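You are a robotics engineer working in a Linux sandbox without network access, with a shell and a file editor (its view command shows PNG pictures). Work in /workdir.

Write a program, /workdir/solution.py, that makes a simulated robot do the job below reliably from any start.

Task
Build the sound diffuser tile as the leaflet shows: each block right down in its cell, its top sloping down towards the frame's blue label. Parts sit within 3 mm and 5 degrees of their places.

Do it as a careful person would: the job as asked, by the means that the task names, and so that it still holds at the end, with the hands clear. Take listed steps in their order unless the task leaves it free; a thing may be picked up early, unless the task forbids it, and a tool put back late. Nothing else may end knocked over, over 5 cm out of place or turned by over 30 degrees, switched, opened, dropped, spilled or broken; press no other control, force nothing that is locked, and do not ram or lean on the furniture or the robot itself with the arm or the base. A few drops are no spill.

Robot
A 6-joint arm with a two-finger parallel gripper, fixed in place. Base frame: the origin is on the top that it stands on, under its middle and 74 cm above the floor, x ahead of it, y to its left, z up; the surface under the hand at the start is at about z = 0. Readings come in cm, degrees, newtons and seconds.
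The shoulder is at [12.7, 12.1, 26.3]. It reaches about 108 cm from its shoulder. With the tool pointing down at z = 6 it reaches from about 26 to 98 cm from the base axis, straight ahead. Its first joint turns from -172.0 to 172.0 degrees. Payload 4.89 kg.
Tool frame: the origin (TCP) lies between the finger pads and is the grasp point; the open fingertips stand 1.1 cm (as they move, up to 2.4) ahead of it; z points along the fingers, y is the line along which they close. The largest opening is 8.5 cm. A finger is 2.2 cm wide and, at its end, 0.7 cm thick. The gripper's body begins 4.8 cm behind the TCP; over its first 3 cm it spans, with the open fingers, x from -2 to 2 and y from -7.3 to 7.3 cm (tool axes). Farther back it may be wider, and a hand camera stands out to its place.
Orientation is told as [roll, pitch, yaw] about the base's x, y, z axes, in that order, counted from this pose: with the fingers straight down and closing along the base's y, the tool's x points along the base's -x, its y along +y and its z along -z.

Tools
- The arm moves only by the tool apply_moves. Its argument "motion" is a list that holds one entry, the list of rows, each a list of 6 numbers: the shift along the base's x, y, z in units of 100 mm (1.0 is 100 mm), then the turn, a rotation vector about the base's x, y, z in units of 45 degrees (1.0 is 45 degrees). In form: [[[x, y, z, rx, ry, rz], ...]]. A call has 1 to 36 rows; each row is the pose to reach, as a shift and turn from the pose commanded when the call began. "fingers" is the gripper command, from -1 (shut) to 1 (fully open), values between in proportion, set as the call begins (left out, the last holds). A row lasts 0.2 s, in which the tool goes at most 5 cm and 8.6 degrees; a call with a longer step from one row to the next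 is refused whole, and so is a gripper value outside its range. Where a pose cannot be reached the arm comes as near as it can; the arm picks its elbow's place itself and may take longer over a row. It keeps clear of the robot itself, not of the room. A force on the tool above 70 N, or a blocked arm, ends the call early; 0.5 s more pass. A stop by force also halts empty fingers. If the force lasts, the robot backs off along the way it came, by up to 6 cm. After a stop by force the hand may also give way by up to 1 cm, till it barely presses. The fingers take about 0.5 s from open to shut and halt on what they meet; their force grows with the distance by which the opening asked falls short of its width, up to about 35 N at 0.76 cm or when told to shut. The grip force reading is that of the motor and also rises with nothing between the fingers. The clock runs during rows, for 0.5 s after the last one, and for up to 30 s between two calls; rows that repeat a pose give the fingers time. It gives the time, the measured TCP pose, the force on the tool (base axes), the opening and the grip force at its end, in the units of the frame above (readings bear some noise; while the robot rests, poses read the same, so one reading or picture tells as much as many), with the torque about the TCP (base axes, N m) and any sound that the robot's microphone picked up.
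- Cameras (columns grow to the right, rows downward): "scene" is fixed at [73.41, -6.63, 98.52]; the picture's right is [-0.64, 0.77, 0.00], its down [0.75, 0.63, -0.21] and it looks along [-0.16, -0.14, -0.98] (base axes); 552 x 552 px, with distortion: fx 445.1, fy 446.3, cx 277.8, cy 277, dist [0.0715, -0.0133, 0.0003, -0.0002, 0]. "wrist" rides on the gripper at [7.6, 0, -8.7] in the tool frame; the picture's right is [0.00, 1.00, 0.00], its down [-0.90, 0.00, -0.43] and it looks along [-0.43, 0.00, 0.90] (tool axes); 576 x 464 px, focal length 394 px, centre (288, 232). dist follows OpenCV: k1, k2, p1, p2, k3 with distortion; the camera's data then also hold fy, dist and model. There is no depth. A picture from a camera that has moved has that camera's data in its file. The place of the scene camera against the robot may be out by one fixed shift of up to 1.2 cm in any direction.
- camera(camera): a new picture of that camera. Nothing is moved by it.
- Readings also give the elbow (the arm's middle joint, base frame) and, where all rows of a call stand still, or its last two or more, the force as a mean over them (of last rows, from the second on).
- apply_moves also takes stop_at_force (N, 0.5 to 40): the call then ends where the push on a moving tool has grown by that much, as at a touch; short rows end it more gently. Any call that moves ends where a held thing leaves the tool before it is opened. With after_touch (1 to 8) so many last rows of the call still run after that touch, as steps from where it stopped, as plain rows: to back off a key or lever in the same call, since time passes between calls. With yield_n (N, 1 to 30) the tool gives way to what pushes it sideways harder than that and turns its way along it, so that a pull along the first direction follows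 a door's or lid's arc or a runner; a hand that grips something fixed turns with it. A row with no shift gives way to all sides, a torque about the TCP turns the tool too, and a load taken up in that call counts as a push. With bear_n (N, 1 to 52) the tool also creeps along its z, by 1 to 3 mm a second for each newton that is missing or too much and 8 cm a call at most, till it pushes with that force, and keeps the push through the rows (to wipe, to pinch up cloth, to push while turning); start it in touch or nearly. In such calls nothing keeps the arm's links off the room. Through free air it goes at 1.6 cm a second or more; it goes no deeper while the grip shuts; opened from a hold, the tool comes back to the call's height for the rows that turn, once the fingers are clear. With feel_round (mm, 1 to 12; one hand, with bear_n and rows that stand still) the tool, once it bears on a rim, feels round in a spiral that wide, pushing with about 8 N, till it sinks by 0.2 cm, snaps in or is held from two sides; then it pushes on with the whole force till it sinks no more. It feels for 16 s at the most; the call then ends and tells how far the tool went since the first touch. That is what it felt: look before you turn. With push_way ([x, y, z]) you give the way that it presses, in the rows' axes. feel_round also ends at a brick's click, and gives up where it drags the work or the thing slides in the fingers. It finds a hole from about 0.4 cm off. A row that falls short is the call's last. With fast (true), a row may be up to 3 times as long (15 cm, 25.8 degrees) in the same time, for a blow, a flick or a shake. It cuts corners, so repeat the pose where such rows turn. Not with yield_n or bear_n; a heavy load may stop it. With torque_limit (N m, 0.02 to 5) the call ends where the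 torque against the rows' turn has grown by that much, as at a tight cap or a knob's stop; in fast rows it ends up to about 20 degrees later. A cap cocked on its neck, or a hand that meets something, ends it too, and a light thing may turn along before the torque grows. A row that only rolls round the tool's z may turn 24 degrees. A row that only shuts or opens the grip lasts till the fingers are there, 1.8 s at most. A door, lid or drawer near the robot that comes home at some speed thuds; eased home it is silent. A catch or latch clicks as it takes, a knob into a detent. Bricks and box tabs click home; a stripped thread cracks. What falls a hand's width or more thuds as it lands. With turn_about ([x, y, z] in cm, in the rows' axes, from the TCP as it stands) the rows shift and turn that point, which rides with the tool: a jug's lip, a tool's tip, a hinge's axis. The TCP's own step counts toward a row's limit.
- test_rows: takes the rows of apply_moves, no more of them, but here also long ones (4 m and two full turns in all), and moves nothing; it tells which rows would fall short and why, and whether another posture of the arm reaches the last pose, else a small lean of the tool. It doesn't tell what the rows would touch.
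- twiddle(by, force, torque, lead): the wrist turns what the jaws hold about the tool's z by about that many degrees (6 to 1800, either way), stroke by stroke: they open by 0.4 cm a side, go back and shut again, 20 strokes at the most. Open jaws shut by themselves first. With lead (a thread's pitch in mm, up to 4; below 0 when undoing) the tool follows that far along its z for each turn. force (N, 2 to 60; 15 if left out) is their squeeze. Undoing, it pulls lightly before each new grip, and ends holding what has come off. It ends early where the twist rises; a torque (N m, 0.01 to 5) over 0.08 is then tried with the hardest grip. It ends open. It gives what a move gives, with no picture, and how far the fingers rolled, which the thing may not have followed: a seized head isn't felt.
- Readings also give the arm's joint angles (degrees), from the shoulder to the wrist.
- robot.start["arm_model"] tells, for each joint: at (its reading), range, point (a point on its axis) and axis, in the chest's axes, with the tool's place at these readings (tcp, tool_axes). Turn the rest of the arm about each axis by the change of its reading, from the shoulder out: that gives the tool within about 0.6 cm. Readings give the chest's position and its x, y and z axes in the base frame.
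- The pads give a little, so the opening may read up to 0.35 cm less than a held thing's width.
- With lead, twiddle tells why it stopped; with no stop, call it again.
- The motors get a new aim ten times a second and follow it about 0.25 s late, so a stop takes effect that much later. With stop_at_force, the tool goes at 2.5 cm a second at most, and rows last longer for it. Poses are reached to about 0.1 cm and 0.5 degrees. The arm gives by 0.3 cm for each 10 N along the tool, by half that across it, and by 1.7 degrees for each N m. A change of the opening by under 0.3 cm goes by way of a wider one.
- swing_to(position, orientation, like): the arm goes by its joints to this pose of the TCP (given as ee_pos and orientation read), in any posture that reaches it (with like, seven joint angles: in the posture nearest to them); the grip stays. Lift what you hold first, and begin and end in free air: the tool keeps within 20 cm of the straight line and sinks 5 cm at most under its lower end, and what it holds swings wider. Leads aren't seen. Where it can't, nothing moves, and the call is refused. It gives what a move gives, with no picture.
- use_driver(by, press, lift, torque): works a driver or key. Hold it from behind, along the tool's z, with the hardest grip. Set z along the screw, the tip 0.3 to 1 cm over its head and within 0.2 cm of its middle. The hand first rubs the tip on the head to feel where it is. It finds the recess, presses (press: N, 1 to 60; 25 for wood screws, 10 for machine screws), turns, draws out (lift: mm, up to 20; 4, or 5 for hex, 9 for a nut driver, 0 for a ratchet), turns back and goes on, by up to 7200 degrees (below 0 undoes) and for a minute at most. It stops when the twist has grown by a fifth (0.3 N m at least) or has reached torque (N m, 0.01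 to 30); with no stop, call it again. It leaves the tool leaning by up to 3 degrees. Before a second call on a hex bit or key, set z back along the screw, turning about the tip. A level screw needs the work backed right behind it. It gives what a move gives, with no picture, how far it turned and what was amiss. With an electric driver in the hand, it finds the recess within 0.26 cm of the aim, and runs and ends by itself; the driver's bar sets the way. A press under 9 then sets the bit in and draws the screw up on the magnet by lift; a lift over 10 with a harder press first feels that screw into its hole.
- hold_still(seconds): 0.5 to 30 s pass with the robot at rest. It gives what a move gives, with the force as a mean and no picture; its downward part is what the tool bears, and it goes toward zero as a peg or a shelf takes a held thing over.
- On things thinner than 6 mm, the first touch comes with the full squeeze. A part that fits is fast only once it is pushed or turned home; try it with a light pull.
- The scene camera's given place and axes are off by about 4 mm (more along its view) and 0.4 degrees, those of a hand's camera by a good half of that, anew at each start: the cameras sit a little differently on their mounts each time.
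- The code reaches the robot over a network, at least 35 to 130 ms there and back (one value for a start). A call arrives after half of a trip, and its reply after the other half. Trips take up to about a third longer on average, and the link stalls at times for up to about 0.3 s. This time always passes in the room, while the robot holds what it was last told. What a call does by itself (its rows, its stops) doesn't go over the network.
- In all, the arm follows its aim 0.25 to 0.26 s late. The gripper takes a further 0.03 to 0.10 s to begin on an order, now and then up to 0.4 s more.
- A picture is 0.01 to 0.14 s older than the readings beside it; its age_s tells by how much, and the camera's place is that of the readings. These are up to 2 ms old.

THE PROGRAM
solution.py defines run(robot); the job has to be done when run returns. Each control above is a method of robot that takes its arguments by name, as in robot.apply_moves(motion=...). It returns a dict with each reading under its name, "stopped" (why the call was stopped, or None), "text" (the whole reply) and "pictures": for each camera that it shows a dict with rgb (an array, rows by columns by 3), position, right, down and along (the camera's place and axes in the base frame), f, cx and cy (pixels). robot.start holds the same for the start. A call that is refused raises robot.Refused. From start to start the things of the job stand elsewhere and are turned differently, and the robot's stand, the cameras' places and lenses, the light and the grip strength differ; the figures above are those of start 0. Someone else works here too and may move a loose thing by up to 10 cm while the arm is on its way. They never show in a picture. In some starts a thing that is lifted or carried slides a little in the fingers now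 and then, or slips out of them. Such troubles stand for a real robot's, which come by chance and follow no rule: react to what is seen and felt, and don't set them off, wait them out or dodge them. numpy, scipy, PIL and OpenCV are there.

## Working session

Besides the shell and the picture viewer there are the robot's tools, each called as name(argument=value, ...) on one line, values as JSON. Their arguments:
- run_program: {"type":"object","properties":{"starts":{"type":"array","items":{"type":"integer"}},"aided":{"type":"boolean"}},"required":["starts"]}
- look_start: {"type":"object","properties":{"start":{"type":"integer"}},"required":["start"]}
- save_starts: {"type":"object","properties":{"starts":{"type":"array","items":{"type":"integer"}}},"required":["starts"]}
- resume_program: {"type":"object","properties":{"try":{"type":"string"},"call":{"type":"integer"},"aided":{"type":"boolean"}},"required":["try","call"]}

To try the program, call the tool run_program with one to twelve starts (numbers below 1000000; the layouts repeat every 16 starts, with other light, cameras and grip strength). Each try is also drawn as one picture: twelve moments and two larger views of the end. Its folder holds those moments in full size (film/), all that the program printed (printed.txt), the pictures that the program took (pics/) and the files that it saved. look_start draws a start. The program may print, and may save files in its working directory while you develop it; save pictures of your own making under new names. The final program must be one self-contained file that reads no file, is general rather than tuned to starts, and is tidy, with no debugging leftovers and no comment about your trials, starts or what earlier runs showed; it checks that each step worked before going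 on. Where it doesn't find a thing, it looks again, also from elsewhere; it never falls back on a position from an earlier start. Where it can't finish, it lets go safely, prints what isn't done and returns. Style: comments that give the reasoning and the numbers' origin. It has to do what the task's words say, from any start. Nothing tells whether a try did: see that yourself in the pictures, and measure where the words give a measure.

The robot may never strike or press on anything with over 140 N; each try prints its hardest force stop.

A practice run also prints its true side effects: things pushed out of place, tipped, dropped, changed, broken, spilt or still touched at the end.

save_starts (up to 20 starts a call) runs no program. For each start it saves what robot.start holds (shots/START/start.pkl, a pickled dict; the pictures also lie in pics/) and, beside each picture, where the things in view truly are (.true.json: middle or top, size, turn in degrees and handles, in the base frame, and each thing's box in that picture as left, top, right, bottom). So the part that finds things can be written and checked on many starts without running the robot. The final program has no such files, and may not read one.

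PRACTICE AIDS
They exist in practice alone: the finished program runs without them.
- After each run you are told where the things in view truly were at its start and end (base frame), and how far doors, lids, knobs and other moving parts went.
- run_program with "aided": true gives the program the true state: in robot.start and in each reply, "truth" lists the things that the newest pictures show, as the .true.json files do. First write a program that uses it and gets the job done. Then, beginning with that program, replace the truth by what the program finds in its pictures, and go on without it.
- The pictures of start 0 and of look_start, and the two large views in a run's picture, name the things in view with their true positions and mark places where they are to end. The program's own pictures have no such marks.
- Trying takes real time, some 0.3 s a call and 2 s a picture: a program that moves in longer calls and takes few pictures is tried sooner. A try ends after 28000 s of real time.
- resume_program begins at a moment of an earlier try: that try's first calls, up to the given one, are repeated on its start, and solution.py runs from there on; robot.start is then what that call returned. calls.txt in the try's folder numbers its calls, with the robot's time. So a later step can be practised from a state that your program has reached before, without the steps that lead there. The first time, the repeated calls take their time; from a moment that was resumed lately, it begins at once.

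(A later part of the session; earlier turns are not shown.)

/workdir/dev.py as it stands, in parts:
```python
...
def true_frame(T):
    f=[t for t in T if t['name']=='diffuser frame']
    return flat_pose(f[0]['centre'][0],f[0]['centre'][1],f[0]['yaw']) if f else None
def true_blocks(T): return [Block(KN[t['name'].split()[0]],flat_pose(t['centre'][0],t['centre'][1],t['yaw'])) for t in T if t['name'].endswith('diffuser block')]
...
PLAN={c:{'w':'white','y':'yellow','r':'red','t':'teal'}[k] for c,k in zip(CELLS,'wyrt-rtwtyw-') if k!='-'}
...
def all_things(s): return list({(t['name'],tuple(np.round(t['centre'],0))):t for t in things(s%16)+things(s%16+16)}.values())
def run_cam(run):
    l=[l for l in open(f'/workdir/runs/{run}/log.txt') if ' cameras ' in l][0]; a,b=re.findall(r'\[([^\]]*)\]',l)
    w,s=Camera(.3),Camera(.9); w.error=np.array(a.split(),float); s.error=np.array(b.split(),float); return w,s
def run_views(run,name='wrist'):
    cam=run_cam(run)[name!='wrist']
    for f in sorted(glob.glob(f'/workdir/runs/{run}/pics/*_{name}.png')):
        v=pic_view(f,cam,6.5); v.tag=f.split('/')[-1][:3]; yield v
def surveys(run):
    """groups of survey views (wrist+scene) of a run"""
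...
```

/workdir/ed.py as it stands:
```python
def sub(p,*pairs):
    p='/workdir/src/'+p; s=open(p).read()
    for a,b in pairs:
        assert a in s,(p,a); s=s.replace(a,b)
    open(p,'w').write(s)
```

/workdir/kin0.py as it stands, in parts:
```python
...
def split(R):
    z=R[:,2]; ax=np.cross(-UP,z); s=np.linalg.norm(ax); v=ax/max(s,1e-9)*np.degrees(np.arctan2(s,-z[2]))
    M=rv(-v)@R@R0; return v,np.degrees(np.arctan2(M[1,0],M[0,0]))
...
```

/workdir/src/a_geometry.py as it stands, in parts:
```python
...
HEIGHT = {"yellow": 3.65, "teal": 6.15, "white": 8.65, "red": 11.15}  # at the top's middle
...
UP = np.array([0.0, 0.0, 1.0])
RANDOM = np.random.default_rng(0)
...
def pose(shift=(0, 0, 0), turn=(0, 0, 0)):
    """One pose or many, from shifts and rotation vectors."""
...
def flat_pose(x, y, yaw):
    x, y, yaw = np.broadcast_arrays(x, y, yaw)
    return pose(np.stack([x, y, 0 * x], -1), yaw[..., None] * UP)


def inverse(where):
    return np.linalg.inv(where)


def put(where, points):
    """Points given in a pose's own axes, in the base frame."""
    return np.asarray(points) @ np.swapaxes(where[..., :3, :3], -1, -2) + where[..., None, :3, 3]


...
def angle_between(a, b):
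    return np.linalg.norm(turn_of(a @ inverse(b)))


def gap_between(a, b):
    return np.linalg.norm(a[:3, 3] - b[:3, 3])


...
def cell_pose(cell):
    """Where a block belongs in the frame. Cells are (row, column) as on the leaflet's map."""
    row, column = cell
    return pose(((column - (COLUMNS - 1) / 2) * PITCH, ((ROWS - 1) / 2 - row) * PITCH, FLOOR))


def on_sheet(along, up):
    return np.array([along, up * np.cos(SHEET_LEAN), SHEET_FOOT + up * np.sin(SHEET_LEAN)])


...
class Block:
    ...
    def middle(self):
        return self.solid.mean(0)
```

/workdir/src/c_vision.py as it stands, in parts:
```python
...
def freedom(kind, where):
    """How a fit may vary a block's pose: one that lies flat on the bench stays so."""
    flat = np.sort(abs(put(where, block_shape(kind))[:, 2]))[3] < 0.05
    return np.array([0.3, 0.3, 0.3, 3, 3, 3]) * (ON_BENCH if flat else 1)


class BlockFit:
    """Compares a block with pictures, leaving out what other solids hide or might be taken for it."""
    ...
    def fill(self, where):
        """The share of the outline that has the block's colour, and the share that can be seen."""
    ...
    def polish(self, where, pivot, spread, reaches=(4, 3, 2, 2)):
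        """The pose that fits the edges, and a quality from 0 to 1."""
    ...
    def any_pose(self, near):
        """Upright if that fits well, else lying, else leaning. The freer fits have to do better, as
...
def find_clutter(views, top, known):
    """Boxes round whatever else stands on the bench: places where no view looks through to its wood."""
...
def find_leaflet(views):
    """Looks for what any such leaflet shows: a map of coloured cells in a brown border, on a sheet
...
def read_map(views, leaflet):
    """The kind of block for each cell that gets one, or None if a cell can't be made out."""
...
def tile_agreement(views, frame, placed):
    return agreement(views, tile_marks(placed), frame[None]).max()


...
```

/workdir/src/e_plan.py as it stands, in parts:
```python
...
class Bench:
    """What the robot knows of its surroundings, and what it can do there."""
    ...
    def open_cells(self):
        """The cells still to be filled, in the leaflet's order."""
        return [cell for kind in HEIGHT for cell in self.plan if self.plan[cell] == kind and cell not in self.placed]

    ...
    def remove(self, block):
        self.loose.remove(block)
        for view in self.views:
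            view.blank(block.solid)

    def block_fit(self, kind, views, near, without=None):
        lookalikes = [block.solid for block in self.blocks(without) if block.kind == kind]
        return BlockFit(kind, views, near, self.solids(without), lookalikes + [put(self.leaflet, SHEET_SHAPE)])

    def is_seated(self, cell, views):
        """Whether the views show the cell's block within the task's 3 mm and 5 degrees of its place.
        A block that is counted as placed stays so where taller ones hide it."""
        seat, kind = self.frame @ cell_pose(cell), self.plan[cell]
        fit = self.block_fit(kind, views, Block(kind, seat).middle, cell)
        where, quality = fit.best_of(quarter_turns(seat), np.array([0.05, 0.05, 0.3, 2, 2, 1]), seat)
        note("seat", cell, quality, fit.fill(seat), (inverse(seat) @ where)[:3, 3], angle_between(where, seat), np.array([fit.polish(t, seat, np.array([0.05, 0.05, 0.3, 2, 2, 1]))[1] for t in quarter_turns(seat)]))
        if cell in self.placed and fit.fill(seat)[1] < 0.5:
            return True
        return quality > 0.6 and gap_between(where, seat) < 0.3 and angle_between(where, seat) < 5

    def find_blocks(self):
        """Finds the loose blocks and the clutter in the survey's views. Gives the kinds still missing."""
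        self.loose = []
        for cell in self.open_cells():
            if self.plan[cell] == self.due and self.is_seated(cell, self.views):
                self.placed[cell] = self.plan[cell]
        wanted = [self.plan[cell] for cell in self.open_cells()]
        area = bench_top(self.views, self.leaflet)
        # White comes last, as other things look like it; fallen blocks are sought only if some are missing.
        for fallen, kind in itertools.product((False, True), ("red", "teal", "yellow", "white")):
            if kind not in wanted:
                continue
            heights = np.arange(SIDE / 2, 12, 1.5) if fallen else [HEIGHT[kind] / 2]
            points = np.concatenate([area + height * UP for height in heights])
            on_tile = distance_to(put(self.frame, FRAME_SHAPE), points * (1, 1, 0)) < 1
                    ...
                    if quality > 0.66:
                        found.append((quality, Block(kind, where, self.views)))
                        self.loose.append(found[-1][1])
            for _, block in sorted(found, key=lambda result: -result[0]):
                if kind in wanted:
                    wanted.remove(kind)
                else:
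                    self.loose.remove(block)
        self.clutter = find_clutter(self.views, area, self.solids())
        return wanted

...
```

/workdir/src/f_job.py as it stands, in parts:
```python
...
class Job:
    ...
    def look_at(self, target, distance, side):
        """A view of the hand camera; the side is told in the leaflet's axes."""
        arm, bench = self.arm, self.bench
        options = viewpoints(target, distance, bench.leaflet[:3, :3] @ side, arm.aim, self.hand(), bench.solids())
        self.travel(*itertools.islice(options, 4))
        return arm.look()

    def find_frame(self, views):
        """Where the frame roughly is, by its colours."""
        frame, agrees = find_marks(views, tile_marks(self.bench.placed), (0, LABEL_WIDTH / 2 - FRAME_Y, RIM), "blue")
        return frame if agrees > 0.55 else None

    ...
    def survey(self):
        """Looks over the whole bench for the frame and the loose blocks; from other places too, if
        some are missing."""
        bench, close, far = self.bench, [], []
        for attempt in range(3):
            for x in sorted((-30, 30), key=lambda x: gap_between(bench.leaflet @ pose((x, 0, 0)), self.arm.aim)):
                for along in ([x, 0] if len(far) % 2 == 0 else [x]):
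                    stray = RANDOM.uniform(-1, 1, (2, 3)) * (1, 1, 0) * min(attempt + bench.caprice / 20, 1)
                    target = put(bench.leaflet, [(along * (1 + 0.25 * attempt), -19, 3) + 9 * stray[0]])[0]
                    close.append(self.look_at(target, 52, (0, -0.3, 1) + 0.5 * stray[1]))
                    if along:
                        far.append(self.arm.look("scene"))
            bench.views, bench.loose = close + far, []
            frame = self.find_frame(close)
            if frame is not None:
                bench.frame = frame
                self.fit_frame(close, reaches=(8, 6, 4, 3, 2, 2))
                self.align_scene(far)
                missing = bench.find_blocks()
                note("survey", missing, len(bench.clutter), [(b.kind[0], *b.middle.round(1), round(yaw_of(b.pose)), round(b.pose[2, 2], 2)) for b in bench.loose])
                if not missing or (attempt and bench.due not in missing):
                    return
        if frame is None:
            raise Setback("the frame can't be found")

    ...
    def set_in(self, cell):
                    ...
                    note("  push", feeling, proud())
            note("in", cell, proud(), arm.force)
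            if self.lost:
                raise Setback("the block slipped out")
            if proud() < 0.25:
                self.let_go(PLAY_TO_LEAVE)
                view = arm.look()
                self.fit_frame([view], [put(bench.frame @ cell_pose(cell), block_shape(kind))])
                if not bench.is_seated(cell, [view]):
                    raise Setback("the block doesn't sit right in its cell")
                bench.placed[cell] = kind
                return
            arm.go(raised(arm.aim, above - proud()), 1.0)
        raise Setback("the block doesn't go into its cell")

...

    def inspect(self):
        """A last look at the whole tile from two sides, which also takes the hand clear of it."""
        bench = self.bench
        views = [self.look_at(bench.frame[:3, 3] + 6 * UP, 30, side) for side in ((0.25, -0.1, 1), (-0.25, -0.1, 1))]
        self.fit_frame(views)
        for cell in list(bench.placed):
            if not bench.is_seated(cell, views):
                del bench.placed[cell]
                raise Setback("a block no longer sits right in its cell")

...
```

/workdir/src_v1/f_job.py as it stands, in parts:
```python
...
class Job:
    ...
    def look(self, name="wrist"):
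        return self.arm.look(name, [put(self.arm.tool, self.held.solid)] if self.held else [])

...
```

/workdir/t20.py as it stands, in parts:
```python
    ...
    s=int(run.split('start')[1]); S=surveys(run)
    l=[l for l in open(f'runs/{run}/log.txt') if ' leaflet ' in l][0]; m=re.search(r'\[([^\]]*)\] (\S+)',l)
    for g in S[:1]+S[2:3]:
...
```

```bash
cd /workdir && python - <<'E'
from ed import sub
sub('e_plan.py',
('''        for cell in self.open_cells():
            if self.plan[cell] == self.due and self.is_seated(cell, self.views):
                self.placed[cell] = self.plan[cell]
        wanted =''','''        wanted ='''),
('''        self.clutter = find_clutter(''','''        # A block that slipped out over its cell may have dropped right in.
        for block, cell in itertools.product(list(self.loose), self.open_cells()):
            if block.kind == self.plan[cell] and in_place(block.pose, self.frame @ cell_pose(cell)):
                self.loose.remove(block)
                self.placed[cell] = block.kind
        self.clutter = find_clutter('''),
('''        """Whether the views show the cell's block within the task's 3 mm and 5 degrees of its place.
        A block that is counted as placed stays so where taller ones hide it."""''','''        """Whether the views show the cell's block right down and sloping the right way. A block
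        that is counted as placed stays so where taller ones hide it."""'''),
('quality > 0.6 and gap_between(where, seat) < 0.3 and angle_between(where, seat) < 5','quality > 0.6 and in_place(where, seat)'))
sub('a_geometry.py',
('''def on_sheet(''','''def in_place(where, place):
    return gap_between(where, place) < 0.3 and angle_between(where, place) < 5  # as the task has it


def on_sheet('''))
sub('f_job.py',
('''                if not bench.is_seated(cell, [view]):
''','''                if not (bench.is_seated(cell, [view]) or bench.is_seated(cell, self.look_at_tile())):
'''),
('''    def inspect(self):
        """A last look at the whole tile from two sides, which also takes the hand clear of it."""
        bench = self.bench
        views = [self.look_at(bench.frame[:3, 3] + 6 * UP, 30, side) for side in ((0.25, -0.1, 1), (-0.25, -0.1, 1))]
''','''    def inspect(self):
        """A last look at the whole tile, which also takes the hand clear of it."""
        bench, views = self.bench, self.look_at_tile()
'''),
('''    def find_frame(self, views):''','''    def look_at_tile(self):
        return [self.look_at(self.bench.frame[:3, 3] + 6 * UP, 30, (side, -0.1, 1)) for side in (0.25, -0.25)]

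    def find_frame(self, views):'''),
('''(attempt and bench.due not in missing)''','''(attempt and bench.due not in missing)'''),
('''            for x in sorted((-30, 30), key=lambda x: gap_between(bench.leaflet @ pose((x, 0, 0)), self.arm.aim)):
                for along in ([x, 0] if len(far) % 2 == 0 else [x]):
                    stray = RANDOM.uniform(-1, 1, (2, 3)) * (1, 1, 0) * min(attempt + bench.caprice / 20, 1)
                    target = put(bench.leaflet, [(along * (1 + 0.25 * attempt), -19, 3) + 9 * stray[0]])[0]
                    close.append(self.look_at(target, 52, (0, -0.3, 1) + 0.5 * stray[1]))
                    if along:
                        far.append(self.arm.look("scene"))
''','''            nearer_end = np.copysign(30 + 8 * attempt, (inverse(bench.leaflet) @ self.arm.aim)[0, 3])
            for along in (nearer_end, 0, -nearer_end):
                stray = RANDOM.uniform(-1, 1, (2, 3)) * (1, 1, 0) * min(attempt + bench.caprice / 20, 1)
                target = put(bench.leaflet, [(along, -19, 3) + 9 * stray[0]])[0]
                close.append(self.look_at(target, 52, (0, -0.3, 1) + 0.5 * stray[1]))
                if along:  # the arm is then out of the scene camera's way
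                    far.append(self.arm.look("scene"))
'''))
E
cat > t21.py <<'E'
exec(open('dev.py').read())
for run in sys.argv[1:]:
    s=int(run.split('start')[1]); g=surveys(run)[0]
    l=[l for l in open(f'runs/{run}/log.txt') if ' leaflet ' in l][0]; m=re.search(r'\[([^\]]*)\] (\S+)',l)
    B=Bench(); B.plan=dict(PLAN); B.leaflet=flat_pose(*np.array(m[1].split(),float),float(m[2])); B.frame=true_frame(all_things(s)); B.views=g; T=true_blocks(all_things(s)); B.find_blocks()
    # leaflet from the wrist view alone
    V=list(run_views(run)); v=V[5]; L,a=find_leaflet([v]); print('leaflet',v.tag,a,gap_between(L,B.leaflet),angle_between(L,B.leaflet),read_map([v],L)==PLAN,[round(tile_agreement([v],B.frame,{}),2) for v in V[1:5]])
    prev=None
    for v in V:
        for b in B.loose:
            l=put(inverse(v.tool),[b.pose[:3,3]+UP*(HEIGHT[b.kind]-1)])[0]
            if np.hypot(*l[:2])<2 and 6<l[2]<12:
                o=min(T,key=lambda o:gap_between(o.pose,b.pose)); t=time.time()
                if BlockFit(b.kind,[v],b.middle,[],[]).fill(o.pose)[0]<.6: continue
                if prev is not None and prev is not b: B.remove(prev)
                prev=b
                w,q0=B.block_fit(b.kind,b.views+[v],b.middle,b).any_pose(b.middle); fit=B.block_fit(b.kind,[v],b.middle,b); w,q=fit.polish(w,fit.middle(w),freedom(b.kind,w),(8,4,3,2,2))
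                print(run,v.tag,b.kind,f'{q0:.2f} {q:.2f} {gap_between(w,o.pose):.2f} {angle_between(w,o.pose):.0f} {time.time()-t:.1f}s'); break
E
python t21.py 009_start2 011_start6 011_start14 011_start3 | cut -d' ' -f2- | paste - - - -
```

```text
018 0.734676389133229 0.5852074015229204 0.5613607358253553 True [np.float64(0.99), np.float64(1.0), np.float64(0.99), np.float64(0.95)]	031 yellow 0.87 0.86 0.08 0 0.3s	049 yellow 0.88 0.89 0.06 0 0.3s	085 teal 0.87 0.92 0.00 1 0.3s
088 teal 0.84 0.87 0.05 1 0.4s	106 teal 0.84 0.92 0.07 1 0.3s	126 teal 0.88 0.92 0.03 0 0.3s	128 teal 0.86 0.91 0.06 0 0.3s
143 white 0.91 0.96 0.01 0 0.3s	161 white 0.81 0.85 0.07 1 2.3s	179 white 0.83 0.83 0.03 0 0.3s	197 red 0.88 0.93 0.03 1 0.3s
215 red 0.90 0.93 0.09 1 0.3s	017 0.7334018174339744 0.5478839261713744 0.30437439255062115 True [np.float64(0.99), np.float64(1.0), np.float64(0.97), np.float64(0.93)]	045 yellow 0.87 0.91 0.06 1 0.3s	066 yellow 0.81 0.88 0.02 0 2.8s
102 teal 0.85 0.89 0.06 1 0.3s	119 teal 0.88 0.90 0.05 0 0.3s	135 teal 0.87 0.93 0.06 0 0.3s	137 teal 0.84 0.91 0.10 1 0.3s
154 white 0.79 0.83 0.02 1 2.3s	169 white 0.83 0.87 0.01 0 0.3s	184 white 0.87 0.93 0.03 0 0.3s	219 red 0.87 0.95 0.05 0 0.3s
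221 red 0.82 0.93 0.09 0 0.3s	223 red 0.85 0.94 0.07 0 0.3s	225 red 0.85 0.93 0.06 0 0.3s	243 red 0.85 0.94 0.04 1 0.3s
280 red 0.74 0.93 1.02 2 2.2s	283 red 0.70 0.94 1.09 2 2.2s	285 red 0.70 0.93 1.07 2 2.2s	017 0.7271116340861601 0.5083185227516278 0.017021454984502436 True [np.float64(0.99), np.float64(1.0), np.float64(0.99), np.float64(0.93)]
033 yellow 0.80 0.85 0.02 1 2.8s	049 yellow 0.86 0.88 0.02 1 0.3s	069 teal 0.84 0.87 0.04 0 0.3s	075 teal 0.86 0.90 0.09 0 0.3s
080 teal 0.84 0.87 0.04 0 0.3s	098 teal 0.82 0.89 0.09 0 0.3s	118 teal 0.79 0.87 0.04 0 2.3s	139 white 0.83 0.93 0.07 0 0.3s
154 white 0.86 0.89 0.04 0 0.3s	171 white 0.86 0.97 0.03 0 0.3s	201 red 0.87 0.91 0.04 0 0.3s	218 red 0.84 0.91 0.11 0 0.3s
018 0.7300640835481531 0.045727855577527066 0.02212496329494447 True [np.float64(0.99), np.float64(1.0), np.float64(0.99), np.float64(0.93)]	054 yellow 0.84 0.90 0.04 0 0.3s	082 yellow 0.88 0.91 0.03 1 0.3s	194 teal 0.89 0.93 0.09 0 0.3s
```

```bash
cd /workdir && ls && wc -l src/*.py && cat mk.sh dbg.py && cat src/a_geometry.py src/b_robot.py
```

```text
dbg.py
dev.py
dry.py
ed.py
exp1.py
exp2.py
exp_common.py
geo0.py
holds.py
kin0.py
lib0.py
mk.sh
mont.py
pics
runs
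shots
solution.py
src
src_v1
start0
t1.py
t10.py
t11.py
t12.py
t13.py
t14.py
t15.py
t16.py
t17.py
t18.py
t19.py
t2.py
t20.py
t21.py
t3.py
t4.py
t5.py
t6.py
t7.py
t8.py
t9.py
v
  240 src/a_geometry.py
  117 src/b_robot.py
  480 src/c_vision.py
   55 src/d_arm.py
  310 src/e_plan.py
  399 src/f_job.py
 1601 total
#!/bin/bash
# usage: mk.sh [extra files]  -> solution.py
cd /workdir; cat src/[a-y]_*.py "$@" > solution.py


import time as _t
np.set_printoptions(precision=2, suppress=True, linewidth=250, legacy='1.25')
_T0 = _t.time(); _ARM = []
def note(*a):
    with open('log.txt', 'a') as f:
        print(f"{_t.time()-_T0:.0f}s t={_ARM[-1].reply['time'] if _ARM else 0:.0f}", *[f"{x:.2f}" if isinstance(x, (float, np.floating)) else x for x in a], file=f)
_init = Arm.__init__
def _i(self, robot): _init(self, robot); _ARM.append(self)
Arm.__init__ = _i
"""Builds the sound diffuser tile that the leaflet shows.

The robot finds the leaflet, reads its map, finds the frame and the blocks, and pulls the frame
clear of the leaflet's riser if the hand has no room there. Then it sets the blocks in, in the
leaflet's order (short to tall, which also leaves the fingers room above the neighbours).
Lengths are in cm, angles in degrees, forces in N; a pose is a 4 x 4 matrix in the base frame.
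"""
import itertools
from collections import namedtuple
from functools import lru_cache

import cv2
import numpy as np
from scipy.spatial.transform import Rotation

# ---------------------------------------------------------------------------------------------
# Sizes of the things, measured in close pictures of the hand camera.

# A block's origin is the middle of its foot; its top slopes down towards its own -y.
HEIGHT = {"yellow": 3.65, "teal": 6.15, "white": 8.65, "red": 11.15}  # at the top's middle
SIDE = 4.46
RISE = 0.87  # from the top's middle to its high edge

# The frame's origin is the middle of its underside; its label lies on its own -y wall.
COLUMNS, ROWS = 4, 3
PITCH, CELL, WALL = 4.87, 4.62, 1.16
RIM, DIVIDER, FLOOR = 2.6, 2.52, 1.1  # heights of the outer wall, the dividers and the cells' floor
FRAME_X, FRAME_Y = 10.78, 8.35  # half of its length and width
LABEL_X, LABEL_WIDTH = 5.95, 0.9

# The leaflet's origin is on the bench under the middle of the sheet's lower edge; y runs back.
SHEET_FOOT, SHEET_LEAN = 7.2, np.radians(60)
MAP_MIDDLE, MAP_PITCH = (12.6, 6.3), 3.0  # the "from above" map, along and up the sheet

UP = np.array([0.0, 0.0, 1.0])
RANDOM = np.random.default_rng(0)


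class Setback(Exception):
    """A step did not work; the robot looks again and plans anew."""


# ---------------------------------------------------------------------------------------------
# Geometry. Every solid is convex and has eight corners in the order of box().

FACES = np.array([(0, 3, 2, 1), (4, 5, 6, 7), (0, 1, 5, 4), (1, 2, 6, 5), (2, 3, 7, 6), (3, 0, 4, 7)])
EDGES = np.array([(0, 1), (1, 2), (2, 3), (3, 0), (4, 5), (5, 6), (6, 7), (7, 4),
                  (0, 4), (1, 5), (2, 6), (3, 7)])
# +1 where a face runs along an edge, -1 where it runs against it.
FACE_EDGES = np.array([[((a, b) in ring) - ((b, a) in ring) for a, b in EDGES]
                       for ring in (list(zip(face, np.roll(face, -1))) for face in FACES)])


def pose(shift=(0, 0, 0), turn=(0, 0, 0)):
    """One pose or many, from shifts and rotation vectors."""
    shift, turn = np.broadcast_arrays(np.asarray(shift, float), np.asarray(turn, float))
    result = np.zeros(shift.shape[:-1] + (4, 4))
    turns = Rotation.from_rotvec(turn.reshape(-1, 3).copy(), degrees=True).as_matrix()
    result[..., :3, :3] = turns.reshape(shift.shape[:-1] + (3, 3))
    result[..., :3, 3] = shift
    result[..., 3, 3] = 1
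    return result


def pose_of_axes(position, x, y, z):
    result = pose(position)
    result[:3, :3] = Rotation.from_matrix(np.column_stack([x, y, z])).as_matrix()
    return result


def flat_pose(x, y, yaw):
    x, y, yaw = np.broadcast_arrays(x, y, yaw)
    return pose(np.stack([x, y, 0 * x], -1), yaw[..., None] * UP)


def inverse(where):
    return np.linalg.inv(where)


def put(where, points):
    """Points given in a pose's own axes, in the base frame."""
    return np.asarray(points) @ np.swapaxes(where[..., :3, :3], -1, -2) + where[..., None, :3, 3]


def turn_of(where):
    return Rotation.from_matrix(where[..., :3, :3]).as_rotvec(degrees=True)


def yaw_of(where):
    return np.degrees(np.arctan2(where[1, 0], where[0, 0]))


def angle_between(a, b):
    return np.linalg.norm(turn_of(a @ inverse(b)))


def gap_between(a, b):
    return np.linalg.norm(a[:3, 3] - b[:3, 3])


def raised(where, height):
    return pose(np.multiply.outer(height, UP)) @ where


def varied(where, change, pivot):
    """The pose after a change (shift, turn) that is told in the axes of the pose `pivot`."""
    return pivot @ pose(change[..., :3], change[..., 3:]) @ inverse(pivot) @ where


def between(start, end, shares):
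    """One pose or many on the straight way from one pose to another."""
    poses = pose(turn=np.multiply.outer(shares, turn_of(end @ inverse(start)))) @ start
    poses[..., :3, 3] = start[:3, 3] + np.multiply.outer(shares, (end - start)[:3, 3])
    return poses


def unit(vectors):
    return vectors / np.maximum(np.linalg.norm(vectors, axis=-1, keepdims=True), 1e-9)


def lattice(*axes):
    return np.stack(np.meshgrid(*axes, indexing="ij"), -1).reshape(-1, len(axes))


def box(x, y, z):
    ring = ((x[0], y[0]), (x[1], y[0]), (x[1], y[1]), (x[0], y[1]))
    return np.array([(a, b, c) for c in z for a, b in ring], float)


def planes(solid):
    """Outward normals and offsets of a solid's faces."""
    corner = solid[FACES]
    normals = unit(np.cross(corner[:, 2] - corner[:, 0], corner[:, 3] - corner[:, 1]))
    return normals, (normals * corner[:, 0]).sum(1)


def distance_to(solid, points):
    """Below zero inside the solid; outside it never more than the true distance."""
    normals, offsets = planes(solid)
    return (points @ normals.T - offsets).max(-1)


def hides(solid, points, eye, margin):
    """Which points' lines of sight pass through the solid, grown by the margin."""
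    normals, offsets = planes(solid)
    a, b = points @ normals.T - offsets - margin, eye @ normals.T - offsets - margin
    crossing = a / np.where(a == b, 1e-9, a - b)
    enters = np.where(a > 0, np.where(b > 0, 2, crossing), 0).max(1)
    leaves = np.where((a <= 0) & (b > 0), crossing, 1).min(1)
    return enters < leaves


def skin(solid, spacing):
    """Points spread over a solid's faces."""
    points = []
    for a, b, c, d in solid[FACES]:
        s, t = (np.linspace(0, 1, int(np.linalg.norm(side) / spacing) + 2) for side in (b - a, d - a))
        s, t = lattice(s, t).T[..., None]
        points.append((a * (1 - s) + b * s) * (1 - t) + (d * (1 - s) + c * s) * t)
    return np.unique(np.concatenate(points).round(3), axis=0)


def along_lines(starts, ends, spacing=0.4, end_gap=0.4):
    """Points on straight edges, short of their corners, each with its edge's direction."""
    points, directions = [], []
    for a, b in zip(starts, ends):
        length = np.linalg.norm(b - a)
        steps = np.linspace(end_gap, length - end_gap, int((length - 2 * end_gap) / spacing) + 2)
        points.append(a + steps[:, None] * unit(b - a))
        directions.append(np.tile(unit(b - a), (len(steps), 1)))
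    return np.concatenate(points), np.concatenate(directions)


# ---------------------------------------------------------------------------------------------
# The things.

@lru_cache
def block_shape(kind):
    shape = box((-SIDE / 2, SIDE / 2), (-SIDE / 2, SIDE / 2), (0, HEIGHT[kind]))
    shape[4:, 2] += RISE * np.sign(shape[4:, 1])
    return shape


@lru_cache
def resting_poses(kind):
    """The block lying on each of its faces with its middle over the origin; upright comes first."""
    shape, poses = block_shape(kind), []
    for normal in planes(shape)[0]:
        lying = pose(turn=Rotation.align_vectors([-UP], [normal])[0].as_rotvec(degrees=True))
        corners = put(lying, shape)
        poses.append(pose(-np.r_[corners.mean(0)[:2], corners[:, 2].min()]) @ lying)
    return poses


def quarter_turns(where):
    """The poses of a block that differ from this one only by the way it slopes."""
    return where @ pose(turn=np.outer((0, 90, 180, 270), UP))


def cell_pose(cell):
    """Where a block belongs in the frame. Cells are (row, column) as on the leaflet's map."""
    row, column = cell
    return pose(((column - (COLUMNS - 1) / 2) * PITCH, ((ROWS - 1) / 2 - row) * PITCH, FLOOR))


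def in_place(where, place):
    return gap_between(where, place) < 0.3 and angle_between(where, place) < 5  # as the task has it


def on_sheet(along, up):
    return np.array([along, up * np.cos(SHEET_LEAN), SHEET_FOOT + up * np.sin(SHEET_LEAN)])


def on_map(cell):
    x, y = cell_pose(cell)[:2, 3] * MAP_PITCH / PITCH + MAP_MIDDLE
    return x, y


CELLS = list(itertools.product(range(ROWS), range(COLUMNS)))
FRAME_SHAPE = box((-FRAME_X, FRAME_X), (-FRAME_Y, FRAME_Y), (0, RIM))
# The riser juts 1.2 cm out from under the 42 x 30 cm sheet, which may stand 2 degrees askew on it
# (0.8 cm at its ends). The wall is about 19 cm behind the sheet's foot.
RISER_SHAPE = box((-22.5, 22.5), (-2.0, 20), (0, SHEET_FOOT))
SHEET_SHAPE = box((-21, 21), (0, 20), (SHEET_FOOT, on_sheet(0, 30.5)[2]))
SHEET_SHAPE[4:6, 1] = on_sheet(0, 30.5)[1]
WALL_SHAPE = box((-200, 200), (17, 60), (0, 200))


class Block:
    def __init__(self, kind, where, views=()):
        self.kind, self.pose = kind, where
        self.views = list(views)  # the pictures that show it where it is now

    @property
    def solid(self):
        return put(self.pose, block_shape(self.kind))

    @property
    def middle(self):
        return self.solid.mean(0)


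# ---------------------------------------------------------------------------------------------
# The robot's shape and kinematics. Link lengths are those of robot.start["arm_model"].

SHOULDER = np.array([6.0, 0.0, 26.3])
UPPER_ARM, FOREARM, WRIST_LINK, TOOL_LENGTH = 42.5, 39.2, 10.0, 24.2
UPPER_ARM_ASIDE, FOREARM_ASIDE, WRIST_ASIDE = 13.8, 0.7, 13.4  # from the first joint's axis
# The joints' ranges, less a few degrees. The elbow stays bent and the wrist off its singularities.
JOINT_LOW = np.array([-165, -90, 14, -60, 20, -171])
JOINT_HIGH = np.array([165, 108, 161, 268, 160, 171])
# The robot's own stand, as the scene camera shows it: a plate with a post on one corner.
PLATE = box((-13.3, 14.3), (-22, 12.5), (0, 10.1))
POST, POST_RADIUS = np.array([-9.5, -17.3]), 2.6

TOOL_DOWN = np.diag([-1.0, 1.0, -1.0, 1.0])
CAMERA_ON_TOOL = pose((7.57, 0, -8.655), (0, -25.5, 0)) @ pose(turn=(0, 0, 90))
FULL_OPENING = 8.5


def fingertip(opening):
    """How far the tips stand ahead of the TCP: each finger swings on a link of 5.75 cm."""
    return np.sqrt(5.75 ** 2 - (opening / 2 - 0.57) ** 2) - 3.3


def finger_solids(opening):
    """Pad, knuckle and linkage of both fingers, in the tool's axes."""
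    tip, inner = fingertip(opening), opening / 2
    pad = box((-1.1, 1.1), (inner, inner + 0.8), (tip - 3.8, tip))
    pad[2:4, 1] += 0.7
    knuckle = box((-1.5, 1.5), (inner, inner + 3.1), (tip - 5.6, tip - 3.6))
    knuckle[6:8, 1] -= 1.4
    linkage = box((-2, 2), (0, max(inner + 3.1, 6.6)), (-9.5, tip - 5.6))
    linkage[4:6, 2] = -6.3
    return [put(pose(turn=(0, 0, turn)), part) for part in (pad, knuckle, linkage) for turn in (0, 180)]


@lru_cache
def hand_points(opening):
    """Points on the fingers, the gripper's body, the camera and its bracket."""
    rest = [box((-3.8, 3.8), (-4.2, 4.2), (-14, -6.3)), box((3.8, 7.5), (-1.5, 1.5), (-14, -9)),
            put(CAMERA_ON_TOOL, box((-2.4, 2.4), (-2.4, 2.4), (-2.8, 0.5)))]
    return np.concatenate([skin(solid, 1.0) for solid in finger_solids(opening)]
                          + [skin(solid, 1.6) for solid in rest])


def arm_shape(tools):
    """Joint angles (NaN beyond reach) for many tool poses, and balls that fill the arm's links."""
    x, z = tools[:, :3, 0], tools[:, :3, 2]
    wrist = tools[:, :3, 3] - TOOL_LENGTH * z - SHOULDER

    def dot(a, b):
        return (a * b).sum(-1, keepdims=True)

    with np.errstate(invalid="ignore"):
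        swing = (np.arctan2(wrist[:, 1:2], wrist[:, :1])
                 - np.arcsin(WRIST_ASIDE / np.linalg.norm(wrist[:, :2], axis=1, keepdims=True)))
        ahead = np.hstack([np.cos(swing), np.sin(swing), 0 * swing])
        left = np.cross(UP, ahead)
        pitch = np.arctan2(-dot(z, ahead), -z[:, 2:])
        link = ahead * np.cos(pitch) - UP * np.sin(pitch)
        reach = wrist - WRIST_LINK * link - WRIST_ASIDE * left
        bend = np.arccos((dot(reach, reach) - UPPER_ARM ** 2 - FOREARM ** 2) / (2 * UPPER_ARM * FOREARM))
    lean = (np.arctan2(dot(reach, ahead), reach[:, 2:])
            - np.arctan2(FOREARM * np.sin(bend), UPPER_ARM + FOREARM * np.cos(bend)))
    roll = np.arctan2(dot(np.cross(x, link), z), -dot(link, x))
    joints = np.degrees(np.hstack([swing, lean, bend, lean + bend - pitch,
                                   np.arccos(dot(z, left).clip(-1, 1)), roll]))

    elbow = UPPER_ARM * (ahead * np.sin(lean) + UP * np.cos(lean))
    links = ((UPPER_ARM_ASIDE * left, elbow + UPPER_ARM_ASIDE * left, 6.5, 9),
             (elbow + FOREARM_ASIDE * left, reach + FOREARM_ASIDE * left, 4.8, 11),
             (reach - 1.0 * left, reach + WRIST_ASIDE * left, 5.2, 4),
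             (wrist - WRIST_LINK * link, wrist, 5.2, 3),
             (wrist - 2.0 * z, wrist + 10 * z, 5.0, 4))
    balls = np.concatenate([a[:, None] + np.linspace(0, 1, count)[:, None] * (b - a)[:, None]
                            for a, b, _, count in links], axis=1)
    radii = np.concatenate([[radius] * count for _, _, radius, count in links])
    return joints, balls + SHOULDER, radii


def tools_at(joints):
    """The tool's poses at rows of joint angles."""
    swing, lean, bend, wrist, side, roll = np.radians(joints).T[..., None]
    ahead = np.hstack([np.cos(swing), np.sin(swing), 0 * swing])
    left = np.cross(UP, ahead)

    def tipped(angle):
        return ahead * np.sin(angle) + UP * np.cos(angle)

    link = tipped(lean + bend - wrist + np.pi / 2)
    z = np.cross(left, link) * np.sin(side) + left * np.cos(side)
    x = np.cross(link, z) * np.sin(roll) - link * np.cos(roll)
    tools = pose(SHOULDER + UPPER_ARM * tipped(lean) + FOREARM * tipped(lean + bend) + WRIST_LINK * link
                 + WRIST_ASIDE * left + TOOL_LENGTH * z)
    tools[:, :3, :3] = np.stack([x, np.cross(z, x), z], -1)
    return tools


def reachable(tools, spare=0):
    joints = arm_shape(tools)[0]
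    return ((joints > JOINT_LOW + spare) & (joints < JOINT_HIGH - spare)).all(1)


def straight(start, end, step=3.0):
    """Poses along the straight way, without its start; a row may go 5 cm and 8.6 degrees."""
    count = int(max(gap_between(start, end) / step, angle_between(start, end) / 8)) + 1
    return between(start, end, np.linspace(0, 1, count + 1)[1:])


def by_joints(start, end):
    """The way on which all joints turn evenly. It never winds one past its limit."""
    first, last = arm_shape(np.array([start, end]))[0]
    fine = tools_at(np.linspace(first, last, 800))
    rows = np.maximum(np.linalg.norm(np.diff(fine[:, :3, 3], axis=0), axis=1) / 3.5,
                      np.linalg.norm(turn_of(fine[1:] @ inverse(fine[:-1])), axis=1) / 7.5).cumsum()
    return fine[1 + np.searchsorted(rows, np.linspace(0, rows[-1], int(rows[-1]) + 2)[1:]).clip(0, 798)]
```

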